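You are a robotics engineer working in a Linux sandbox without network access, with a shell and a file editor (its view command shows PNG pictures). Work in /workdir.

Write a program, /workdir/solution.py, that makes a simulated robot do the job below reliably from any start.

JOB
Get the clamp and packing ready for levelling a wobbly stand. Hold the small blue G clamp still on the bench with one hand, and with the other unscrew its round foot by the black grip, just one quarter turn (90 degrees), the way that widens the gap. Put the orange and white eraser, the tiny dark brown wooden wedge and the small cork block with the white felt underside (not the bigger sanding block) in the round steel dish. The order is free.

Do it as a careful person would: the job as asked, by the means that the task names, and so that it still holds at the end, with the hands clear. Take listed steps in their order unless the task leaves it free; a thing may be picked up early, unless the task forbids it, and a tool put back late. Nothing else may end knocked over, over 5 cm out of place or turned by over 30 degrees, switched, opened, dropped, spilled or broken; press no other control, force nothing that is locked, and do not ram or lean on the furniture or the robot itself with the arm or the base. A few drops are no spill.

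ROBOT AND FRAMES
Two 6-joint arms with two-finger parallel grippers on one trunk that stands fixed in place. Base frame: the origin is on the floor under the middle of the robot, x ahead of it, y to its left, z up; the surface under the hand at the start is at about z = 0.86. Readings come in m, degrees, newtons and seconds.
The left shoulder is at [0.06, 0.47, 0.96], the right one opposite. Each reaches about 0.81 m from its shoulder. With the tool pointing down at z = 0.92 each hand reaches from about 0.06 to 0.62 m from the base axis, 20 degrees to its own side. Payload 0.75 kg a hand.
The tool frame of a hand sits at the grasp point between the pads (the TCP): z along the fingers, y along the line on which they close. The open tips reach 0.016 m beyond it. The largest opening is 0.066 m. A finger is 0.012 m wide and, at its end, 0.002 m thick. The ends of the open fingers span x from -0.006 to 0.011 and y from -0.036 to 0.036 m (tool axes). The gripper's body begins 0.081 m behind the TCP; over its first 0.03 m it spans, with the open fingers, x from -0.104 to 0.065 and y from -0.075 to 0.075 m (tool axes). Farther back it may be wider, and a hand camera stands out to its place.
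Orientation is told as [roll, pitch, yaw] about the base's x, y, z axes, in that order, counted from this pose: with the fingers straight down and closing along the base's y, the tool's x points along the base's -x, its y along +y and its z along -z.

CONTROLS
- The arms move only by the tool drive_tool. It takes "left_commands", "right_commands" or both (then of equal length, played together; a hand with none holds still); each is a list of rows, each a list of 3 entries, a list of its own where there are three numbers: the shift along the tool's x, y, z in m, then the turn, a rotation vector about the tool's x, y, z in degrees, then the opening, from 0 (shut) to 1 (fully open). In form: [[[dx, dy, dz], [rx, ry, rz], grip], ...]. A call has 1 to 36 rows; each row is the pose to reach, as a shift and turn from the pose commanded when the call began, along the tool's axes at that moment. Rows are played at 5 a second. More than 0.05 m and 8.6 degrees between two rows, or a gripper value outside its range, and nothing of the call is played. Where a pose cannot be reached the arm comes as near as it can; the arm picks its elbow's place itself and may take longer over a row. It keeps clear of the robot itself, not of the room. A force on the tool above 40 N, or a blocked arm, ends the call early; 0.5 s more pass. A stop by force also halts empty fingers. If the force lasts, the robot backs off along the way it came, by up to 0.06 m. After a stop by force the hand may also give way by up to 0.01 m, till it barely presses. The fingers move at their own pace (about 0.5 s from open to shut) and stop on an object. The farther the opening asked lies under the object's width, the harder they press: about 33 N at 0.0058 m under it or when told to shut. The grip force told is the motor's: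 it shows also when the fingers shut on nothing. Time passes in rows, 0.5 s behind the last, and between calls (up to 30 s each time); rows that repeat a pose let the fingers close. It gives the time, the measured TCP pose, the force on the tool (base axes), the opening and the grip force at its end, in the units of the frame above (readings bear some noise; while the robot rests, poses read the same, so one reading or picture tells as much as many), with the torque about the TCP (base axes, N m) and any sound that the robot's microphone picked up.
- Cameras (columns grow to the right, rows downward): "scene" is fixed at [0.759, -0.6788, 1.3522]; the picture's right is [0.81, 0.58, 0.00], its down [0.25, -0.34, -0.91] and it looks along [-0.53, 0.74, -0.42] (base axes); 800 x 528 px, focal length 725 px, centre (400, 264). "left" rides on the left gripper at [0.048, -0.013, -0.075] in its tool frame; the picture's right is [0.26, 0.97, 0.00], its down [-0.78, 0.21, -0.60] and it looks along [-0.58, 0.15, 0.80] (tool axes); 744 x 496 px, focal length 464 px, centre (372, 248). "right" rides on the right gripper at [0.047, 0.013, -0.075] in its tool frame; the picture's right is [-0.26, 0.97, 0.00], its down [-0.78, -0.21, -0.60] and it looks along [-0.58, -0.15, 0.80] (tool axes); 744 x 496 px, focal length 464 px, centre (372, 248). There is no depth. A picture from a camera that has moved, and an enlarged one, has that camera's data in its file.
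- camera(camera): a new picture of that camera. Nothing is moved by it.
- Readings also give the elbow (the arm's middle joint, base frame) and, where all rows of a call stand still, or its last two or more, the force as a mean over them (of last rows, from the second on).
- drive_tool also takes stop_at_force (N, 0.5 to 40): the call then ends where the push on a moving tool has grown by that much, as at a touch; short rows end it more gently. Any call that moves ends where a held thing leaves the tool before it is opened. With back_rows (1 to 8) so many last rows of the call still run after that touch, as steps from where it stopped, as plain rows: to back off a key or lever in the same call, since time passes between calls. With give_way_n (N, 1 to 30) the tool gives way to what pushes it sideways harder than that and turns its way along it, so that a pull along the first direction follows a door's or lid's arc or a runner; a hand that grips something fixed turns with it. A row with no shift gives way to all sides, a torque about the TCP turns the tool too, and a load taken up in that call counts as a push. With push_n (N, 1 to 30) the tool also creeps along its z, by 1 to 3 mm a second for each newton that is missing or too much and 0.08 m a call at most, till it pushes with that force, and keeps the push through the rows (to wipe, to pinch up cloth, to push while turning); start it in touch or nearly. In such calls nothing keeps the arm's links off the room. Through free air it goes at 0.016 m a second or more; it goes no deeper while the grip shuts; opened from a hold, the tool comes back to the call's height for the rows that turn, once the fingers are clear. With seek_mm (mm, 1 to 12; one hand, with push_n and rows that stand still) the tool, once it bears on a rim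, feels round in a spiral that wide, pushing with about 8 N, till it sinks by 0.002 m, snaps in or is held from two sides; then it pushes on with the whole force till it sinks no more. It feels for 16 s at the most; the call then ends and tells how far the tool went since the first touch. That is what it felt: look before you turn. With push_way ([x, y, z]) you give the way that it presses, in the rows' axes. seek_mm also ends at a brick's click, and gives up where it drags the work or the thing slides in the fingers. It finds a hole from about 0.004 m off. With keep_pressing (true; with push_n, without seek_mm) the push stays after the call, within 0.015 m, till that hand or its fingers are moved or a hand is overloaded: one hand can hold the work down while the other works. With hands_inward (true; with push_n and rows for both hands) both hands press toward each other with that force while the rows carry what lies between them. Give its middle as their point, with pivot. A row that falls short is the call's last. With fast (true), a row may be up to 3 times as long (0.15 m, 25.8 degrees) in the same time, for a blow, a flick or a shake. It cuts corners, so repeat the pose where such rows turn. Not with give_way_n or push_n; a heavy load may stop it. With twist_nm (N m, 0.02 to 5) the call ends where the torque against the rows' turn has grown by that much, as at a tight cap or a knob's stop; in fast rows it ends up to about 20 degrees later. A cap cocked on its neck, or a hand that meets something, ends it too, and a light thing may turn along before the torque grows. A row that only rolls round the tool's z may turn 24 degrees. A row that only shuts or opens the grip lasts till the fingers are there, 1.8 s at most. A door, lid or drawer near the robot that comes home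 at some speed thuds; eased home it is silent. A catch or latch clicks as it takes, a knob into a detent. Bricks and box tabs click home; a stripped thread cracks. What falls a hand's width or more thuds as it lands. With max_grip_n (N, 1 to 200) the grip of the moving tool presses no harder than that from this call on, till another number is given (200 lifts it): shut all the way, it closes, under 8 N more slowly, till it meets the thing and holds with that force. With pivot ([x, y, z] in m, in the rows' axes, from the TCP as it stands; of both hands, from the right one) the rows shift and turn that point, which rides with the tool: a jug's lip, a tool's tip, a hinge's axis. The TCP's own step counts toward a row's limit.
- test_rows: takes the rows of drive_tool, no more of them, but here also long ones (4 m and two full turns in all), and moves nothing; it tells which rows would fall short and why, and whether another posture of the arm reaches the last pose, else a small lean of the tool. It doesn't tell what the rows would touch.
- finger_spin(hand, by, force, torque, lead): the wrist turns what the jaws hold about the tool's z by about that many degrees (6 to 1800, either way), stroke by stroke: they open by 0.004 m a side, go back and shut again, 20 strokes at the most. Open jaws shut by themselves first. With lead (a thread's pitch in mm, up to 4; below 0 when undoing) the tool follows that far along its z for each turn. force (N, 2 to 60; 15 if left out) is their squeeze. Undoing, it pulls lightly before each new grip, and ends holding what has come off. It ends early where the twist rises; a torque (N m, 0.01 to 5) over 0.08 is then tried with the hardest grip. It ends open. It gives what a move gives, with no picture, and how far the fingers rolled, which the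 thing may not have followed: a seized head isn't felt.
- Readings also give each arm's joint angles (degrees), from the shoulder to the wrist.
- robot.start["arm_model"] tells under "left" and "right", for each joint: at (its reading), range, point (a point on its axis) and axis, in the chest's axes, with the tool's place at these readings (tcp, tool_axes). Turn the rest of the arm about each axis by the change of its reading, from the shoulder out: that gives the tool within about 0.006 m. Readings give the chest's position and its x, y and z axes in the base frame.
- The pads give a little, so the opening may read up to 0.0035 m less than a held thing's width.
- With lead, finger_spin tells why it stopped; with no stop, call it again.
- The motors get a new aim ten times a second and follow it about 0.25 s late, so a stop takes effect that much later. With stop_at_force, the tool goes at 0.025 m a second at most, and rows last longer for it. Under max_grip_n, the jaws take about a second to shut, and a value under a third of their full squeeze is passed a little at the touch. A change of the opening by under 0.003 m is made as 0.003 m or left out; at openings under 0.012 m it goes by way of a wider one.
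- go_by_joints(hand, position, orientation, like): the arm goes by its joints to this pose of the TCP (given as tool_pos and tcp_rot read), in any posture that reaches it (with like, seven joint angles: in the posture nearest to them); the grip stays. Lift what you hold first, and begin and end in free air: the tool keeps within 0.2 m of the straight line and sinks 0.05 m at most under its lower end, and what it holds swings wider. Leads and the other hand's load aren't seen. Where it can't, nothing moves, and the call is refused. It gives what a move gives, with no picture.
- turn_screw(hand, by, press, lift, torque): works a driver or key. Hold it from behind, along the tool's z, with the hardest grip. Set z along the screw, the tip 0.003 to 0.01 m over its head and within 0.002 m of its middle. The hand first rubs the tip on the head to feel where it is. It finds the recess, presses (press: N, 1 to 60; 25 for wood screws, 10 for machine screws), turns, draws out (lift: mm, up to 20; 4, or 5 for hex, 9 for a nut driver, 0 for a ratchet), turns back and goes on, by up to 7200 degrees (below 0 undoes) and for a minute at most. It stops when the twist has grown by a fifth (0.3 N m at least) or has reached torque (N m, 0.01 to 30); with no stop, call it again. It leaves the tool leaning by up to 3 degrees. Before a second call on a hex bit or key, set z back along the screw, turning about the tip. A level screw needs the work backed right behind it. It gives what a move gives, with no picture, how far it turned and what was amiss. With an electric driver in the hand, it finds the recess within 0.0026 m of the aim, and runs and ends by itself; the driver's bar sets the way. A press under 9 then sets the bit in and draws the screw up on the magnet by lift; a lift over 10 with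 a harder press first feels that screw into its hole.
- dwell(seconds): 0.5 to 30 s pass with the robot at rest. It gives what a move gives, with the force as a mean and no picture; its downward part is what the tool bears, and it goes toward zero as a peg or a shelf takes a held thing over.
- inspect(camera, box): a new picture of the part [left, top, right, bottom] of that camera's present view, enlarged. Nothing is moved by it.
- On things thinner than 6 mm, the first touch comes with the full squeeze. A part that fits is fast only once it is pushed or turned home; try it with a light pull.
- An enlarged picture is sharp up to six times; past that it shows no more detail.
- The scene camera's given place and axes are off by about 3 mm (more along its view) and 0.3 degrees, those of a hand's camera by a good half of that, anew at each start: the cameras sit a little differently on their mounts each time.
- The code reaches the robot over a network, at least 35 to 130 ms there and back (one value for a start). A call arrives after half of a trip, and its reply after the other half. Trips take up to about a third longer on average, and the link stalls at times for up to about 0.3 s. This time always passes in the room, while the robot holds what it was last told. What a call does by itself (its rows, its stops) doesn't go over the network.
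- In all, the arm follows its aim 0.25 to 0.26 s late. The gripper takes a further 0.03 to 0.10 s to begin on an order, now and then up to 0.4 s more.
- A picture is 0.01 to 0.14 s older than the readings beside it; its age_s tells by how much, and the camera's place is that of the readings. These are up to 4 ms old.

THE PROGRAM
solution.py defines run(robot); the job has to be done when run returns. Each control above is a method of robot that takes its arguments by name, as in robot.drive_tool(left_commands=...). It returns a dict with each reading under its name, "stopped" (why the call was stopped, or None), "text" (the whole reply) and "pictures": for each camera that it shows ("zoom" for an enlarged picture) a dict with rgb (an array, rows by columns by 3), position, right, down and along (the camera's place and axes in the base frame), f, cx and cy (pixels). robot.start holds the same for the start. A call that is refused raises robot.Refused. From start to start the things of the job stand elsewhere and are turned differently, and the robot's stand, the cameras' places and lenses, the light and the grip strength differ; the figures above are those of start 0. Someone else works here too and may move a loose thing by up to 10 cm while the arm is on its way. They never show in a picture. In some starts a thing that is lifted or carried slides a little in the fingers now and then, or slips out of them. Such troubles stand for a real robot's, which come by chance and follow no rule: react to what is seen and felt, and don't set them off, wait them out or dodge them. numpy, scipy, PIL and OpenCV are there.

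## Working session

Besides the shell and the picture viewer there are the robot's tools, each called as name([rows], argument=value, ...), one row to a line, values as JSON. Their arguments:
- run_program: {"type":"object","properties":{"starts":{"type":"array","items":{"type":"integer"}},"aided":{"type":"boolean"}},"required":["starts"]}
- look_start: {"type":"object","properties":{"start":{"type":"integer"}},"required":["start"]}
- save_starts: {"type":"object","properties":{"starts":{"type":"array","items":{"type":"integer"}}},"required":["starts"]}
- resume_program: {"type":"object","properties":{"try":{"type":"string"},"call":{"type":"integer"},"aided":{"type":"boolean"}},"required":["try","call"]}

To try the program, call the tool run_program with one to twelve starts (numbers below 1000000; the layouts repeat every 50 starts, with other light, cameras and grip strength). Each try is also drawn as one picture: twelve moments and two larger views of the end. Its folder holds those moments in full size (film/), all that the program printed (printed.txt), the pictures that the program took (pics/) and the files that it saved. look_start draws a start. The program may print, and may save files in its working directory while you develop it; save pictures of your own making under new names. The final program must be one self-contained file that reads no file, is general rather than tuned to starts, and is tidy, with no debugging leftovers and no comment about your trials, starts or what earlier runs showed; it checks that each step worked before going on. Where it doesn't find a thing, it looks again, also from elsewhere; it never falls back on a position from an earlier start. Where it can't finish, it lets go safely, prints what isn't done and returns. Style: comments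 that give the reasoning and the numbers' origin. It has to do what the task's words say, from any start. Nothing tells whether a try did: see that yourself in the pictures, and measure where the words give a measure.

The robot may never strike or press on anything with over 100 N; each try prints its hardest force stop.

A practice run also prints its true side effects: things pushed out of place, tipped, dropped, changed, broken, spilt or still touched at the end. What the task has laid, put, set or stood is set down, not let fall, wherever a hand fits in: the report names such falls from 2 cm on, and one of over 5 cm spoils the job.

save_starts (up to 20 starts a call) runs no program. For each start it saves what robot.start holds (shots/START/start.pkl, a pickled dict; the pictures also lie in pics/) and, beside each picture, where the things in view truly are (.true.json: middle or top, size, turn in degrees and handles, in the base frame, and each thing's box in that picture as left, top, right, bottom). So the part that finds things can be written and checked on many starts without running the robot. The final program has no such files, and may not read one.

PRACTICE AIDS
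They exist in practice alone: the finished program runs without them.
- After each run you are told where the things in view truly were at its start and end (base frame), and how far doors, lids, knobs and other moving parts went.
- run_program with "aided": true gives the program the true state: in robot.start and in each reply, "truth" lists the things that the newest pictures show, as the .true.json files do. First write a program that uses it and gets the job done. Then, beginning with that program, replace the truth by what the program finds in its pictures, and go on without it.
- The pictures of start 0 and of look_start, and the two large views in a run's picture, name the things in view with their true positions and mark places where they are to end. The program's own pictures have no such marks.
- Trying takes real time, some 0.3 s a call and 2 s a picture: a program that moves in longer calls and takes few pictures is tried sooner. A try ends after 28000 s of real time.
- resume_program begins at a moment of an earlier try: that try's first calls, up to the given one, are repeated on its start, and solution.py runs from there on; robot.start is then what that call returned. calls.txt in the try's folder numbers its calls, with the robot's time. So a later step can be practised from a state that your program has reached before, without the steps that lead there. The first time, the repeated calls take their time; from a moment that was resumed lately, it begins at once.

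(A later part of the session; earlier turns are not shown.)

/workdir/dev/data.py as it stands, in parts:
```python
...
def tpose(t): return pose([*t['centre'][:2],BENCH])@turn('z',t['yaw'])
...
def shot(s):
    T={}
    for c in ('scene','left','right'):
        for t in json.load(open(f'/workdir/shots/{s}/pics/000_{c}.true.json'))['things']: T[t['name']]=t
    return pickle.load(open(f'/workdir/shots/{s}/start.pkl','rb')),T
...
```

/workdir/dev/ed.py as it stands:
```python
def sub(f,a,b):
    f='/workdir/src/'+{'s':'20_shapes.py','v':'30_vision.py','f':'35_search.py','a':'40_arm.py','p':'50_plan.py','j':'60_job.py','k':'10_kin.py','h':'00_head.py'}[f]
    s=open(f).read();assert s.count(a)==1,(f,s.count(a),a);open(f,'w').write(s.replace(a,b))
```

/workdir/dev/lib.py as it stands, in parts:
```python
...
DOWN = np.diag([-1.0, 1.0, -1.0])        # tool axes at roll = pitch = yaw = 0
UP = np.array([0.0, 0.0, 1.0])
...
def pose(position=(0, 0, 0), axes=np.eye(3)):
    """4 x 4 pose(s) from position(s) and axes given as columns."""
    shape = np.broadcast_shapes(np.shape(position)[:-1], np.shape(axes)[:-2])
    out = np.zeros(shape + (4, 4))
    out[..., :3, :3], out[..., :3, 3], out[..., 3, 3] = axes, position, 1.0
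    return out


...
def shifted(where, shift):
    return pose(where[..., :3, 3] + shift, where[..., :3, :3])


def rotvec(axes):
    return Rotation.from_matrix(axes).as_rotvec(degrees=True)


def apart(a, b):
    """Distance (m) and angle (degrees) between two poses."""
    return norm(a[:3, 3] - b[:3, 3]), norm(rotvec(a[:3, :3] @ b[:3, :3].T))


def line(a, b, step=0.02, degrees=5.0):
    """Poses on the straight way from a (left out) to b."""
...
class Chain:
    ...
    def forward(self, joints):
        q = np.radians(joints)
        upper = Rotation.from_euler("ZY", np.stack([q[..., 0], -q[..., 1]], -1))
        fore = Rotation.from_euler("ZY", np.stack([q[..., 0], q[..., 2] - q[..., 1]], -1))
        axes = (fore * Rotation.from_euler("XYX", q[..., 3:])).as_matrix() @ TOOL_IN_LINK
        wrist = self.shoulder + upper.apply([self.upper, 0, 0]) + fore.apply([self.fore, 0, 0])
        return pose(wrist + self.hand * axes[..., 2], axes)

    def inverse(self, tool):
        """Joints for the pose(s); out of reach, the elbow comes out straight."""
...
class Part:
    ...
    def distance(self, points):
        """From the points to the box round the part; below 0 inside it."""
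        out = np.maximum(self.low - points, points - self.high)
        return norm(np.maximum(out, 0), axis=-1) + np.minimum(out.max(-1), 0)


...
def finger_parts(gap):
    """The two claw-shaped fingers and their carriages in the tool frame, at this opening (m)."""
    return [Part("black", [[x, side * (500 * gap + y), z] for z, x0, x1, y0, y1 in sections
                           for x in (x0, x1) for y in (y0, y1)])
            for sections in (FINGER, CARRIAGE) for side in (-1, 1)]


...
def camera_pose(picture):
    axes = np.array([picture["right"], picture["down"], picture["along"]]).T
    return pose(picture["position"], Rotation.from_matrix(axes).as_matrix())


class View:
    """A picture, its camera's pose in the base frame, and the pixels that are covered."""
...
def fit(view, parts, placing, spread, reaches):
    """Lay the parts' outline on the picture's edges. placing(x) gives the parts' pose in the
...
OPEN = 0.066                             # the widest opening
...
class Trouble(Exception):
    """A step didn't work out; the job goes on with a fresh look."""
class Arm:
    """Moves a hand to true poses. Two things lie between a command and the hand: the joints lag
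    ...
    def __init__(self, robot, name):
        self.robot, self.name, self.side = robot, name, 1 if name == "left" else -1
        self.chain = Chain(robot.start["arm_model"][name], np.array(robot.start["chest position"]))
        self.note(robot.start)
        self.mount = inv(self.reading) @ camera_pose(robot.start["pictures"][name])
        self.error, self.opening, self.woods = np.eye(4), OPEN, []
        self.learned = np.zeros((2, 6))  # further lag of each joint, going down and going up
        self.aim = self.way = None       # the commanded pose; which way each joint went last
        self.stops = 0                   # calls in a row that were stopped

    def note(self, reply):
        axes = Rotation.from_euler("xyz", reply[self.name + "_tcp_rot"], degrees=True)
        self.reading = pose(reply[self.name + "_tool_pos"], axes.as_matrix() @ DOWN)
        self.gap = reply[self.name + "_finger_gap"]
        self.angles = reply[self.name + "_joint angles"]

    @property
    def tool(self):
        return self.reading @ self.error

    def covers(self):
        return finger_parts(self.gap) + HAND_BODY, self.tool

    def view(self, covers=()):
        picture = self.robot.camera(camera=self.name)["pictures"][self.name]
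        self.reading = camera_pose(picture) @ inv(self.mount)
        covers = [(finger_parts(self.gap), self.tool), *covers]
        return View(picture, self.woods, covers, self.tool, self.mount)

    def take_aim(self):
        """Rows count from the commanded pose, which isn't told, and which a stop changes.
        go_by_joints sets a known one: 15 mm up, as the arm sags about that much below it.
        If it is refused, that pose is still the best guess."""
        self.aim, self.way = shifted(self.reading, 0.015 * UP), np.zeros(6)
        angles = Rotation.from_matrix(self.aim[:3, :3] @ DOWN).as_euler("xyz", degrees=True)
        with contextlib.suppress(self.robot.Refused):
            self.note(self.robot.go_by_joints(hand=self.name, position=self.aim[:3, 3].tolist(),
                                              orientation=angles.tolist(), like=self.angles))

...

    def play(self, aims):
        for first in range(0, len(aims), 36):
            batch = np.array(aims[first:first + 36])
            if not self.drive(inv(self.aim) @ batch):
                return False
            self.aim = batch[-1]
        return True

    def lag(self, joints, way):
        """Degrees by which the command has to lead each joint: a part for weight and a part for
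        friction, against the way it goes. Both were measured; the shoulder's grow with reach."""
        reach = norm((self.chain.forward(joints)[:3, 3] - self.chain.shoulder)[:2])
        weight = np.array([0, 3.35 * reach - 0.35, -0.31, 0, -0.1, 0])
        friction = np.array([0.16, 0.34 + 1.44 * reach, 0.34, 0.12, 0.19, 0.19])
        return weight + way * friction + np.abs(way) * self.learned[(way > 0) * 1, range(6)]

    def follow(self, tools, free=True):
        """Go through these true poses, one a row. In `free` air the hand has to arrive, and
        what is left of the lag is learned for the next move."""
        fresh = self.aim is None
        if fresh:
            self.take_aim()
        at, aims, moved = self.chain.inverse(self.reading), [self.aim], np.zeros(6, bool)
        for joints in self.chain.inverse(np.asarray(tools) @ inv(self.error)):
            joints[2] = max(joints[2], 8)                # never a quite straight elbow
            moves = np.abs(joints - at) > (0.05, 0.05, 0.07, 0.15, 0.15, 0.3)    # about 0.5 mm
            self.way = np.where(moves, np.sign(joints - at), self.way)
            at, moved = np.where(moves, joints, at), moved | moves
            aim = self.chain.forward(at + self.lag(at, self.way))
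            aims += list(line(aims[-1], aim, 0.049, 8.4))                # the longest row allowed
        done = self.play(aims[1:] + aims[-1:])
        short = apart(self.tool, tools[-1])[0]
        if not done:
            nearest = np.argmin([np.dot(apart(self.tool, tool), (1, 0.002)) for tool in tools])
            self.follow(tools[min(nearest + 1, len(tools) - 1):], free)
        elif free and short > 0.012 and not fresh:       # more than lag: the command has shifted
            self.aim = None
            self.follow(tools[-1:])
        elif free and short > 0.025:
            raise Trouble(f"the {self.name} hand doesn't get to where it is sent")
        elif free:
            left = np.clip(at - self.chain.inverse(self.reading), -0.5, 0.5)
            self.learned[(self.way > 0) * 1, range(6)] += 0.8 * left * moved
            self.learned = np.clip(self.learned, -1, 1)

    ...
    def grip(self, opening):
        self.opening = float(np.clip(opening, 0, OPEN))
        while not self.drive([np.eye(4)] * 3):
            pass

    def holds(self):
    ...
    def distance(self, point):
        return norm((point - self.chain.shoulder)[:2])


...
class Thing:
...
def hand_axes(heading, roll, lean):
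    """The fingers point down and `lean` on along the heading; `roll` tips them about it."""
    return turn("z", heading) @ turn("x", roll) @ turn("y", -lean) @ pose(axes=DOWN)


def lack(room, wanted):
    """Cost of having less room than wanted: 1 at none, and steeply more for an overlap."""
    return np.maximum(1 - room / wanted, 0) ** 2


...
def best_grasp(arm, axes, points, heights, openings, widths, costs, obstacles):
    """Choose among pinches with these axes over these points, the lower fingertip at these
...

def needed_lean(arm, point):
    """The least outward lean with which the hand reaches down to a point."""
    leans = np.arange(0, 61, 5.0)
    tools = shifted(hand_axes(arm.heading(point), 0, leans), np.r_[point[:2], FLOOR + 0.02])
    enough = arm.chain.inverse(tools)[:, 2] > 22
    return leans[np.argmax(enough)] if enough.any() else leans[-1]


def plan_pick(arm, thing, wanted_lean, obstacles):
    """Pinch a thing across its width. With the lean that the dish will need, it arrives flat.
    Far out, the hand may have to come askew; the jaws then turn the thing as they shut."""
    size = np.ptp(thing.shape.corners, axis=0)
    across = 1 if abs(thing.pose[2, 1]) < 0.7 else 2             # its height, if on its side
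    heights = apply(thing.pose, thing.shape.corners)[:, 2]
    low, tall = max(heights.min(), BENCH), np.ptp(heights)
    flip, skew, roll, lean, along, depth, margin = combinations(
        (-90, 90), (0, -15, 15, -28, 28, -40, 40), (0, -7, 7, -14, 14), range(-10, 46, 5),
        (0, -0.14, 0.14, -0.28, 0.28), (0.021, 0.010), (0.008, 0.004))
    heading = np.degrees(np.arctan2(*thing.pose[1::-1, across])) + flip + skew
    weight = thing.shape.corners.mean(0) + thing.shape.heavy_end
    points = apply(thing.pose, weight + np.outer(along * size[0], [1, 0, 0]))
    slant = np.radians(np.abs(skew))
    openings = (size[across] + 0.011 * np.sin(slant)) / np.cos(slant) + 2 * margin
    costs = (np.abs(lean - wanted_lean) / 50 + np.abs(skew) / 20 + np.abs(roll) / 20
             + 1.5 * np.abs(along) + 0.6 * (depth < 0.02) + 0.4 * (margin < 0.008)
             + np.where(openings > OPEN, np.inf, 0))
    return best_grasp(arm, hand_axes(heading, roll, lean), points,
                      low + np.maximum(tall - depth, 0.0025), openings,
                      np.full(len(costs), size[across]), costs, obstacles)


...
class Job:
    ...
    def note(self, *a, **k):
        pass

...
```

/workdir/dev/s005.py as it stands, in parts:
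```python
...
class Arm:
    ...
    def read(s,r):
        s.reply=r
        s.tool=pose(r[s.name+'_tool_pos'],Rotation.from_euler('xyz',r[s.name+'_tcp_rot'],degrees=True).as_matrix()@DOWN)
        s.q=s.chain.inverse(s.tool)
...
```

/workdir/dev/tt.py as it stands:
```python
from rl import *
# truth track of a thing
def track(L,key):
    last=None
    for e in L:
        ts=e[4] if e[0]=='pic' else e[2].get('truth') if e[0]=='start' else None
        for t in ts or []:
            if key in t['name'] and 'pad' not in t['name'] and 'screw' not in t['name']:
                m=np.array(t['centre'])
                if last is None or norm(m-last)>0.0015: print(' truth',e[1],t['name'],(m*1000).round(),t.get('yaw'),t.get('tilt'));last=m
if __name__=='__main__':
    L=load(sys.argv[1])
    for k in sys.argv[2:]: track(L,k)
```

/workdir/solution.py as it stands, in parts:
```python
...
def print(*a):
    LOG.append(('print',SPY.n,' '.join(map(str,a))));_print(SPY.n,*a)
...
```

```bash
cd /workdir && cp dev/lib.py solution.py && cat >> solution.py <<'E'

def run(robot):
    s=robot.start
    print(s['left_tool_pos'],s['left_joint angles'],s['left_wrist_force'])
    p=np.array(s['left_tool_pos']);d=np.array([.81,-.59,0]);r=s
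    for k in (0.008,0.016,0.022,0.0,0.022):
        try:
            t=r['time'];r=robot.go_by_joints(hand='left',position=(p+k*d+[0,0,.015]).tolist(),orientation=s['left_tcp_rot'],like=r['left_joint angles'])
            print(k,'%.1f s'%(r['time']-t),r['left_tool_pos'],r['left_joint angles'][1:4:2],r['left_wrist_force'],r['stopped'])
        except robot.Refused as e: print(k,'refused',e)
    for rows in ([[[0,0,0],[0,0,0],0]]*3,[[[0,0,-.01*i],[0,0,0],0] for i in (1,2,3)]):
        r=robot.drive_tool(left_commands=rows);print(r['left_tool_pos'],r['left_joint angles'][1:4:2],r['left_wrist_force'],r['stopped'])
E
ls runs | grep 013; grep -n "^ *8[78]\b" runs/013_start12/calls.txt | cut -c1-200
```

```text
013_start10
013_start12
013_start16
013_start22
013_start23
013_start24
013_start25
013_start26
013_start6
013_start7
87:87 139.1 s go_by_joints
88:88 140.5 s drive_tool
```

resume_program(try="013_start12", call=88, aided=true)

```text
start 12: the program ran to its end; ended at 145 s after 7 calls; force stops 10, the hardest at 40 N; side effects: mahogany wedge is still touched; picture: runs/014_start12/film.png
truly, at the start (base frame, m): small G clamp middle [0.42, 0.095, 0.872], turned -93.0 degrees; small G clamp screw middle [0.39, 0.0, 0.872], turned to 0.0 degrees (shut -4320.0, open 2880.0); eraser middle [0.682, 0.204, 0.866], turned 165.0 degrees; steel parts dish middle [0.55, 0.09, 0.881], turned -90.0 degrees; mahogany wedge middle [0.414, 0.321, 0.87], turned 33.0 degrees; felt-faced cork rubbing block middle [0.286, -0.045, 0.876], turned -159.0 degrees; small G clamp pad middle [0.395, 0.095, 0.872], slid to 0.0 (shut -0.036, open 0.024); maple headstock veneer middle [0.595, -0.12, 0.861], turned -93.0 degrees; middle bench drawer middle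 [0.453, -0.1, 0.731], slid to 0.0 (shut 0.0, open 0.34)
truly, at the end (base frame, m): small G clamp middle [0.42, 0.095, 0.872], turned -93.0 degrees; small G clamp screw middle [0.39, 0.0, 0.872], turned to 0.0 degrees (shut -4320.0, open 2880.0); eraser middle [0.554, 0.055, 0.88], turned -178.0 degrees; steel parts dish middle [0.55, 0.09, 0.881], turned -90.0 degrees; mahogany wedge middle [0.581, 0.102, 0.923], turned 119.0 degrees; felt-faced cork rubbing block middle [0.286, -0.045, 0.876], turned -159.0 degrees; sponge middle [0.69, 0.11, 0.876]; small G clamp pad middle [0.395, 0.095, 0.872], slid to 0.0 (shut -0.036, open 0.024); maple headstock veneer middle [0.595, -0.12, 0.861], turned -93.0 degrees; glue brush middle [0.7, -0.08, 0.867], turned -77.0 degrees; build card middle [0.81, 0.09, 0.86], turned -87.0 degrees; rubber stamp middle [0.81, -0.03, 0.898], turned -66.0 degrees; open wax tin middle [0.805, 0.25, 0.872], turned -104.0 degrees; sanding block middle [0.7, 0.35, 0.875], turned -63.0 degrees; ink pad middle [0.825, -0.15, 0.868], turned -96.0 degrees; cavity cover template middle [0.544, -0.55, 0.862], turned -90.0 degrees
truly, parts that move: small G clamp screw turns from -4320 (shut) to 2880 (open) degrees: 0 at the start, 0 to 0 on the way, 0 at the end; small G clamp pad slides from -36 (shut) to 24 (open) mm: 0 at the start, 0 to 0 on the way, 0 at the end; middle bench drawer slides from 0 (shut) to 340 (open) mm: 0 at the start, 0 to 0 on the way, 0 at the end; caliper slider slides from 0 (shut) to 110 (open) mm: -0 at the start, -0 to -0 on the way, -0 at the end; left bench drawer slides from 0 (shut) to 340 (open) mm: 0 at the start, 0 to 0 on the way, 0 at the end
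[0.5847, 0.0866, 0.9448] [37.3, 50.2, 0.0, 35.9, -3.8, 69.7, -22.9] [-23.6, 17.6, -7.5]
0.008 1.1 s [0.5894, 0.0836, 0.9452] [56.3, 23.6] [-25.3, 18.4, -5.3] None
0.016 refused it found no way there; nothing moved
0.022 refused it found no way there; nothing moved
0.0 1.1 s [0.5846, 0.0866, 0.9283] [53.5, 32.1] [31.7, -23.9, 4.2] None
0.022 refused it found no way there; nothing moved
[0.5834, 0.0877, 0.9249] [53.5, 32.7] [30.2, -23.1, 3.9] None
[0.5815, 0.0891, 0.933] [52.1, 33.8] [-21.3, 17.4, -3.4] stopped in row 2 (left hand): the force on the tool passed its limit at 40 N (the readings are from after the stop); the commanded pose is now the measured one
```

```bash
cd /workdir/dev && python - <<'E'
from tt import *
st,_=shot(0)
class R: start=st
a=Arm(R,'left');print(a.chain.upper,a.chain.fore,a.chain.hand)
leans=np.arange(0,61,5.)
print('      ',leans)
for d in np.arange(.52,.76,.02):
    for z in (0.894,0.945):
        t=shifted(hand_axes(0,0,leans),[.06+d,.47,z]);print('%.2f %.3f'%(d,z),a.chain.inverse(t)[:,2].round(0))
D=[]
for s in range(35):
    st,T=shot(s);c=lambda n:np.array(T[n]['centre'][:2]) if n in T else np.full(2,np.nan)
    sh=np.array([[.06,.47],[.06,-.47]]);row=[]
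    for n in('eraser','mahogany wedge','felt-faced cork rubbing block'):
        d=norm(sh-c(n),axis=1);k=np.argmin(d);row.append('%s %.2f>%.2f'%('lr'[k],d[k],norm(sh[k]-c('steel parts dish'))))
    print(s,row)
E
```

```text
0.30587868510244387 0.29999433327981384 0.1997164239615761
       [ 0.  5. 10. 15. 20. 25. 30. 35. 40. 45. 50. 55. 60.]
0.52 0.894 [ 55.  62.  68.  74.  79.  84.  89.  93.  97. 101. 104. 107. 110.]
0.52 0.945 [ 49.  56.  62.  68.  74.  79.  84.  89.  93.  98. 101. 105. 108.]
0.54 0.894 [ 47.  54.  61.  67.  73.  78.  83.  88.  92.  96.  99. 102. 105.]
0.54 0.945 [ 39.  48.  55.  62.  68.  74.  79.  84.  88.  93.  97. 100. 103.]
0.56 0.894 [ 36.  45.  53.  60.  67.  72.  78.  82.  87.  91.  94.  98. 100.]
0.56 0.945 [26. 38. 47. 54. 61. 67. 73. 78. 83. 88. 92. 95. 98.]
0.58 0.894 [21. 35. 44. 52. 59. 66. 71. 77. 81. 85. 89. 92. 95.]
0.58 0.945 [ 0. 25. 37. 46. 54. 61. 67. 72. 78. 82. 86. 90. 93.]
0.60 0.894 [ 0. 19. 33. 43. 52. 59. 65. 70. 75. 80. 84. 87. 90.]
0.60 0.945 [ 0.  0. 23. 36. 45. 53. 60. 66. 72. 76. 81. 85. 88.]
0.62 0.894 [ 0.  0. 16. 32. 42. 51. 58. 64. 69. 74. 78. 81. 85.]
0.62 0.945 [ 0.  0.  0. 21. 35. 44. 52. 59. 65. 70. 75. 79. 83.]
0.64 0.894 [ 0.  0.  0. 13. 30. 41. 49. 56. 62. 67. 72. 76. 79.]
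0.64 0.945 [ 0.  0.  0.  0. 19. 34. 43. 51. 58. 64. 69. 73. 77.]
0.66 0.894 [ 0.  0.  0.  0.  9. 29. 39. 48. 54. 60. 65. 69. 73.]
0.66 0.945 [ 0.  0.  0.  0.  0. 17. 32. 42. 50. 56. 62. 67. 71.]
0.68 0.894 [ 0.  0.  0.  0.  0.  0. 26. 37. 46. 52. 58. 62. 66.]
0.68 0.945 [ 0.  0.  0.  0.  0.  0. 14. 30. 40. 48. 54. 60. 64.]
0.70 0.894 [ 0.  0.  0.  0.  0.  0.  0. 23. 35. 43. 49. 54. 59.]
0.70 0.945 [ 0.  0.  0.  0.  0.  0.  0.  9. 28. 38. 46. 52. 56.]
0.72 0.894 [ 0.  0.  0.  0.  0.  0.  0.  0. 18. 31. 39. 46. 50.]
0.72 0.945 [ 0.  0.  0.  0.  0.  0.  0.  0.  0. 24. 35. 42. 48.]
0.74 0.894 [ 0.  0.  0.  0.  0.  0.  0.  0.  0. 10. 26. 35. 41.]
0.74 0.945 [ 0.  0.  0.  0.  0.  0.  0.  0.  0.  0. 19. 30. 38.]
0 ['l 0.58>0.70', 'l 0.43>0.70', 'r 0.35>0.66']
1 ['l 0.63>0.69', 'l 0.46>0.69', 'r 0.51>0.74']
2 ['l 0.68>0.61', 'l 0.45>0.61', 'r 0.44>0.75']
3 ['l 0.59>0.69', 'l 0.49>0.69', 'r 0.42>0.67']
4 ['l 0.61>0.69', 'l 0.40>0.69', 'r 0.44>0.67']
5 ['l 0.59>0.72', 'l 0.54>0.72', 'r 0.47>0.64']
6 ['l 0.60>0.69', 'l 0.50>0.69', 'r 0.48>0.67']
7 ['l 0.57>0.69', 'l 0.44>0.69', 'r 0.34>0.67']
8 ['l 0.63>0.74', 'l 0.39>0.74', 'r 0.41>0.62']
9 ['l 0.61>0.72', 'l 0.46>0.72', 'r 0.33>0.64']
10 ['l 0.60>0.69', 'l 0.37>0.69', 'r 0.34>0.66']
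11 ['l 0.58>0.69', 'l 0.40>0.69', 'r 0.29>0.60']
12 ['l 0.68>0.62', 'l 0.38>0.62', 'r 0.48>0.74']
13 ['l 0.70>0.61', 'l 0.36>0.61', 'r 0.29>0.68']
14 ['l 0.59>0.65', 'l 0.45>0.65', 'r 0.44>0.71']
15 ['l 0.64>0.72', 'l 0.40>0.72', 'r 0.55>0.71']
16 ['l 0.58>0.67', 'l 0.52>0.67', 'r 0.34>0.67']
17 ['l 0.59>0.71', 'l 0.32>0.71', 'r 0.50>0.66']
18 ['l 0.69>0.65', 'l 0.39>0.65', 'r 0.48>0.70']
19 ['l 0.62>0.69', 'l 0.44>0.69', 'r 0.41>0.74']
20 ['l 0.64>0.65', 'l 0.31>0.65', 'r 0.51>0.71']
21 ['l 0.65>0.72', 'l 0.43>0.72', 'r 0.51>0.71']
22 ['l 0.59>0.69', 'l 0.54>0.69', 'r 0.50>0.73']
23 ['l 0.56>0.65', 'l 0.46>0.65', 'r 0.37>0.71']
24 ['l 0.57>0.64', 'l 0.42>0.64', 'r 0.52>0.72']
25 ['l 0.62>0.69', 'l 0.37>0.69', 'r 0.48>0.67']
26 ['l 0.69>0.72', 'l 0.37>0.72', 'r 0.30>0.64']
27 ['l 0.61>0.72', 'l 0.52>0.72', 'r 0.35>0.64']
28 ['l 0.63>0.72', 'l 0.53>0.72', 'r 0.58>0.71']
29 ['l 0.53>0.62', 'l 0.35>0.62', 'r 0.51>0.67']
30 ['l 0.53>0.65', 'l 0.44>0.65', 'r 0.43>0.64']
31 ['l 0.61>0.70', 'l 0.40>0.70', 'r 0.53>0.67']
32 ['l 0.68>0.65', 'l 0.51>0.65', 'r 0.37>0.64']
33 ['l 0.56>0.63', 'l 0.42>0.63', 'r 0.46>0.65']
34 ['l 0.61>0.70', 'l 0.47>0.70', 'r 0.31>0.59']
```

```bash
cd /workdir/dev && python - <<'E'
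from ed import sub
sub('a','''        self.mount = inv(self.reading) @ camera_pose(robot.start["pictures"][name])
        self.error, self.opening, self.woods = np.eye(4), OPEN, []
''','''        self.given_mount = inv(self.reading) @ camera_pose(robot.start["pictures"][name])
        self.mount = self.true_mount(robot.start["pictures"][name])
        self.error, self.opening, self.woods = np.eye(4), OPEN, []
''')
sub('a','''        self.stops = 0                   # calls in a row that were stopped
''','')
sub('a','''    @property
    def tool(self):''','''    def true_mount(self, picture):
        """The camera's given place on the hand is some 2 mm off, too much for a pinch just above
        the bench. The outline of the fingers in its picture tells by how much."""
        fingers = finger_parts(self.gap)
        view = View(picture, [], [(fingers, self.reading)], self.reading, self.given_mount)
        view.covered[:] = 0
        shift, on_edge, _ = fit(view, fingers[:2], lambda x: inv(self.given_mount @ pose(x)),
                                np.array([2, 2, 3]) / 1000, (25, 15, 8, 4, 3))
        return self.given_mount @ pose(shift * (on_edge > 0.3))

    @property
    def tool(self):''')
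sub('a','camera_pose(picture) @ inv(self.mount)','camera_pose(picture) @ inv(self.given_mount)')
s=open('/workdir/src/40_arm.py').read()
i,j=s.index('    def take_aim(self):'),s.index('    def play(self, aims):')
s=s[:i]+'''    def went(self, reply):
        """Whether a call ran to its end. With the elbow bent by under 45 degrees, the joints'
        friction alone can read as 40 N and stop it; any other stop is trouble."""
        self.note(reply)
        why = reply["stopped"]
        if why:
            self.aim = None
            if "force" not in why or self.chain.inverse(self.reading)[2] > 45:
                raise Trouble(f"the {self.name} arm was {why}")
        return not why

    def drive(self, steps):
        """One call: rows to these poses, counted from the commanded one."""
        rows = [[step[:3, 3].tolist(), rotvec(step[:3, :3]).tolist(), self.opening / OPEN]
                for step in steps]
        return self.went(self.robot.drive_tool(**{self.name + "_commands": rows}))

    def jump(self, aim):
        """Command a pose outright, by the joints. Beyond full stretch that is refused."""
        angles = Rotation.from_matrix(aim[:3, :3] @ DOWN).as_euler("xyz", degrees=True)
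        with contextlib.suppress(self.robot.Refused):
            if self.went(self.robot.go_by_joints(hand=self.name, position=aim[:3, 3].tolist(),
                                                 orientation=angles.tolist(), like=self.angles)):
                self.aim = aim

    def take_aim(self):
        """Rows count from the commanded pose, which isn't told, and which a stop changes. So a
        known one is set: 15 mm up, as the arm sags about that much below it."""
        aim = shifted(self.reading, 0.015 * UP)
        self.jump(aim)
        self.aim, self.way = aim, np.zeros(6)

'''+s[j:]
i,j=s.index('        at, aims, moved = '),s.index('        elif free and short > 0.025:')
s=s[:i]+'''        at, aims, moved = self.chain.inverse(self.reading), [], np.zeros(6, bool)
        for joints in self.chain.inverse(np.asarray(tools) @ inv(self.error)):
            joints[2] = max(joints[2], 8)                # never a quite straight elbow
            moves = np.abs(joints - at) > (0.05, 0.05, 0.07, 0.15, 0.15, 0.3)    # about 0.5 mm
            self.way = np.where(moves, np.sign(joints - at), self.way)
            at, moved = np.where(moves, joints, at), moved | moves
            aims.append(self.chain.forward(at + self.lag(at, self.way)))
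        rows = [row for a, b in zip([self.aim] + aims, aims + aims[-1:])
                for row in line(a, b, 0.049, 8.4)]       # the longest row allowed
        if not self.play(rows):
            # Friction would stop further rows, too. Go on by the joints, while the hand follows.
            nearest = np.argmin([np.dot(apart(self.tool, tool), (1, 0.002)) for tool in tools])
            for index in range(min(nearest + 1, len(tools) - 1), len(tools)):
                self.jump(aims[index])
                if apart(self.tool, tools[index])[0] > 0.012:
                    break
        short = apart(self.tool, tools[-1])[0]
        if free and short > 0.012 and not fresh:         # more than lag: the command has shifted
            self.aim = None
            self.follow(tools[-1:])
'''+s[j:]
s=s.replace('''        while not self.drive([np.eye(4)] * 3):
            pass
''','''        if not any(self.drive([np.eye(4)] * 3) for _ in range(4)):
            raise Trouble(f"the {self.name} fingers keep being stopped")
''')
open('/workdir/src/40_arm.py','w').write(s)
s=open('/workdir/src/50_plan.py').read()
i,j=s.index('def needed_lean'),s.index('def plan_pick')
s=s[:i]+'''def needed_lean(arm, point):
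    """The outward lean that leaves the elbow some 30 degrees of bend over a far point. By the
    arm's lengths it grows by a degree for each 4 mm beyond 0.54 m from the shoulder."""
    return np.clip((arm.distance(point) - 0.54) / 0.004, 25, 55)


'''+s[j:]
open('/workdir/src/50_plan.py','w').write(s)
sub('p','''    costs = (np.abs(lean - wanted_lean) / 50 + np.abs(skew) / 20 + np.abs(roll) / 20
             + 1.5 * np.abs(along) + 0.6 * (depth < 0.02) + 0.4 * (margin < 0.008)
             + np.where(openings > OPEN, np.inf, 0))
    return best_grasp(arm, hand_axes(heading, roll, lean), points,
                      low + np.maximum(tall - depth, 0.0025), openings,
''','''    tips = low + np.maximum(tall - depth, 0.2 * tall)
    # A rolled hand has one fingertip higher, which mustn't pass over a thin thing.
    upper = tips + (openings + size[across]) / 2 * np.sin(np.radians(np.abs(roll)))
    costs = (np.abs(lean - wanted_lean) / 50 + np.abs(skew) / 20 + np.abs(roll) / 20
             + 1.5 * np.abs(along) + 0.6 * (depth < 0.02) + 0.4 * (margin < 0.008)
             + 3 * lack(low + tall - upper, 0.007) + np.where(openings > OPEN, np.inf, 0))
    return best_grasp(arm, hand_axes(heading, roll, lean), points, tips, openings,
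''')
E
cd /workdir && python dev/build.py dev/hook.py && cd dev && python - <<'E'
from tt import *
import lib
Q=[]
_f=lib.fit
def f(*a): 
    r=_f(*a);Q.append(r[1]);return r
lib.fit=f
for s in range(35):
    st,T=shot(s)
    class R: start=st
    A={h:Arm(R,h) for h in('left','right')}
    th={n:Thing(SH[n],tpose(T[n])) for n in SH if n in T}
    if len(th)<5: print(s,'missing');continue
    row=[]
    for n in('eraser','mahogany wedge','felt-faced cork rubbing block'):
        t=th[n];a=min(A.values(),key=lambda a:a.distance(t.middle));ln=needed_lean(a,th['steel parts dish'].middle)
        g=plan_pick(a,t,ln,[o for o in th.values() if o is not t]);R_=g.tool[:3,:3]
        row.append('%s c%.2f lean %2.0f/%2.0f roll %2.0f op %2.0f e%3.0f'%(n[:2],g.cost,np.degrees(np.arctan2(-R_[2,0],-R_[2,2])),ln,np.degrees(np.arcsin(abs(R_[2,1]))),g.opening*1000,a.chain.inverse(g.tool)[2]))
    print(s,' | '.join(row))
print(np.sort(Q)[:8])
E
```

```text
0 er c0.19 lean 35/39 roll  0 op 39 e 64 | ma c0.19 lean 30/39 roll  0 op 36 e108 | fe c0.12 lean 25/30 roll  0 op 61 e124
1 er c0.15 lean 35/38 roll  0 op 39 e 63 | ma c0.10 lean 35/38 roll  0 op 36 e 73 | fe c0.29 lean 40/51 roll  0 op 61 e 71
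2 er c1.34 lean 30/25 roll  7 op 42 e 26 | ma c0.00 lean 25/25 roll  0 op 36 e100 | fe c0.34 lean 40/53 roll  0 op 61 e 97
3 er c0.13 lean 35/37 roll  0 op 39 e 73 | ma c0.08 lean 35/37 roll  0 op 36 e 92 | fe c0.04 lean 35/33 roll  0 op 61 e103
4 er c0.13 lean 35/37 roll  0 op 39 e 69 | ma c0.08 lean 35/37 roll  0 op 36 e 75 | fe c0.06 lean 30/33 roll  0 op 61 e107
5 er c0.31 lean 35/45 roll  0 op 39 e 43 | ma c0.26 lean 35/45 roll  0 op 36 e 62 | fe c0.00 lean 25/25 roll  0 op 61 e 93
6 er c0.13 lean 35/36 roll  0 op 39 e 47 | ma c0.08 lean 35/36 roll  0 op 36 e 63 | fe c0.07 lean 30/33 roll  0 op 61 e100
7 er c0.56 lean 30/37 roll  7 op 39 e 45 | ma c0.08 lean 35/37 roll  0 op 36 e 96 | fe c0.04 lean 35/33 roll  0 op 61 e127
8 er c0.41 lean 35/51 roll  0 op 39 e 51 | ma c0.36 lean 35/51 roll  0 op 36 e 81 | fe c0.00 lean 25/25 roll  0 op 61 e 79
9 er c0.31 lean 35/45 roll  0 op 39 e 46 | ma c0.26 lean 35/45 roll  0 op 36 e 64 | fe c0.00 lean 25/25 roll  0 op 61 e120
10 er c0.90 lean 35/38 roll  0 op 42 e 34 | ma c0.10 lean 35/38 roll  0 op 36 e125 | fe c0.02 lean 30/31 roll  0 op 61 e127
11 er c0.14 lean 35/37 roll  0 op 39 e 62 | ma c0.09 lean 35/37 roll  0 op 36 e104 | fe c0.00 lean 25/25 roll  0 op 61 e111
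12 er c0.11 lean 30/25 roll  0 op 39 e 28 | ma c0.00 lean 25/25 roll  0 op 36 e108 | fe c0.30 lean 40/51 roll  0 op 61 e 98
13 er c0.41 lean 30/25 roll  0 op 39 e 26 | ma c0.00 lean 25/25 roll  0 op 36 e124 | fe c0.02 lean 35/34 roll  0 op 61 e131
14 er c0.49 lean 25/28 roll  7 op 39 e 37 | ma c0.04 lean 30/28 roll  0 op 36 e106 | fe c0.11 lean 40/42 roll  0 op 61 e 97
15 er c0.31 lean 35/46 roll  0 op 39 e 32 | ma c0.26 lean 35/46 roll  0 op 36 e100 | fe c0.13 lean 40/42 roll  0 op 61 e 78
16 er c0.06 lean 30/33 roll  0 op 39 e 61 | ma c0.06 lean 30/33 roll  0 op 36 e 64 | fe c0.03 lean 35/33 roll  0 op 61 e 91
17 er c0.25 lean 35/42 roll  0 op 39 e 64 | ma c0.19 lean 35/42 roll  0 op 36 e132 | fe c0.01 lean 30/29 roll  0 op 61 e 94
18 er c2.53 lean 35/26 roll  7 op 47 e 23 | ma c0.03 lean 25/26 roll  0 op 36 e 79 | fe c0.08 lean 40/40 roll  0 op 61 e 63
19 er c0.93 lean 35/38 roll  0 op 42 e 28 | ma c0.15 lean 30/38 roll  0 op 36 e106 | fe c0.29 lean 40/51 roll  0 op 61 e106
20 er c0.48 lean 30/28 roll  7 op 39 e 27 | ma c0.04 lean 30/28 roll  0 op 36 e103 | fe c0.99 lean 35/42 roll 14 op 61 e 98
21 er c0.31 lean 35/46 roll  0 op 39 e 42 | ma c0.26 lean 35/46 roll  0 op 36 e 93 | fe c1.05 lean 30/42 roll 14 op 61 e 95
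22 er c0.14 lean 35/37 roll  0 op 39 e 55 | ma c0.09 lean 35/37 roll  0 op 36 e 74 | fe c0.24 lean 40/48 roll  0 op 61 e 53
23 er c0.04 lean 30/28 roll  0 op 39 e 82 | ma c0.04 lean 30/28 roll  0 op 36 e 90 | fe c0.19 lean 35/42 roll  0 op 61 e125
24 er c0.01 lean 25/26 roll  0 op 39 e 66 | ma c0.01 lean 25/26 roll  0 op 36 e101 | fe c0.18 lean 40/45 roll  0 op 61 e 74
25 er c0.90 lean 35/36 roll  0 op 42 e 28 | ma c0.08 lean 35/36 roll  0 op 36 e121 | fe c0.08 lean 30/33 roll  0 op 61 e101
26 er c0.31 lean 35/45 roll  0 op 39 e 37 | ma c0.41 lean 25/45 roll  0 op 36 e120 | fe c0.00 lean 25/25 roll  0 op 61 e133
27 er c0.74 lean 30/45 roll  7 op 39 e 37 | ma c0.27 lean 35/45 roll  0 op 36 e 93 | fe c0.00 lean 25/25 roll  0 op 61 e120
28 er c1.08 lean 35/46 roll  0 op 42 e 29 | ma c0.26 lean 35/46 roll  0 op 36 e 83 | fe c0.13 lean 40/42 roll  0 op 61 e 81
29 er c0.00 lean 25/25 roll  0 op 39 e 75 | ma c0.00 lean 25/25 roll  0 op 36 e121 | fe c0.07 lean 30/33 roll  0 op 61 e 93
30 er c0.04 lean 30/28 roll  0 op 39 e 86 | ma c0.04 lean 30/28 roll  0 op 36 e100 | fe c0.00 lean 25/25 roll  0 op 61 e 85
31 er c0.19 lean 35/40 roll  0 op 39 e 41 | ma c0.14 lean 35/40 roll  0 op 36 e117 | fe c0.48 lean 35/34 roll  7 op 61 e 70
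32 er c0.25 lean 35/28 roll  0 op 39 e 31 | ma c0.04 lean 30/28 roll  0 op 36 e 90 | fe c0.00 lean 25/25 roll  0 op 61 e 99
33 er c0.00 lean 25/25 roll  0 op 39 e 73 | ma c0.00 lean 25/25 roll  0 op 36 e107 | fe c0.05 lean 30/28 roll  0 op 61 e 97
34 er c0.21 lean 35/40 roll  0 op 39 e 53 | ma c0.16 lean 35/40 roll  0 op 36 e 91 | fe c0.00 lean 25/25 roll  0 op 61 e106
[0.511 0.52  0.538 0.589 0.59  0.606 0.607 0.617]
```

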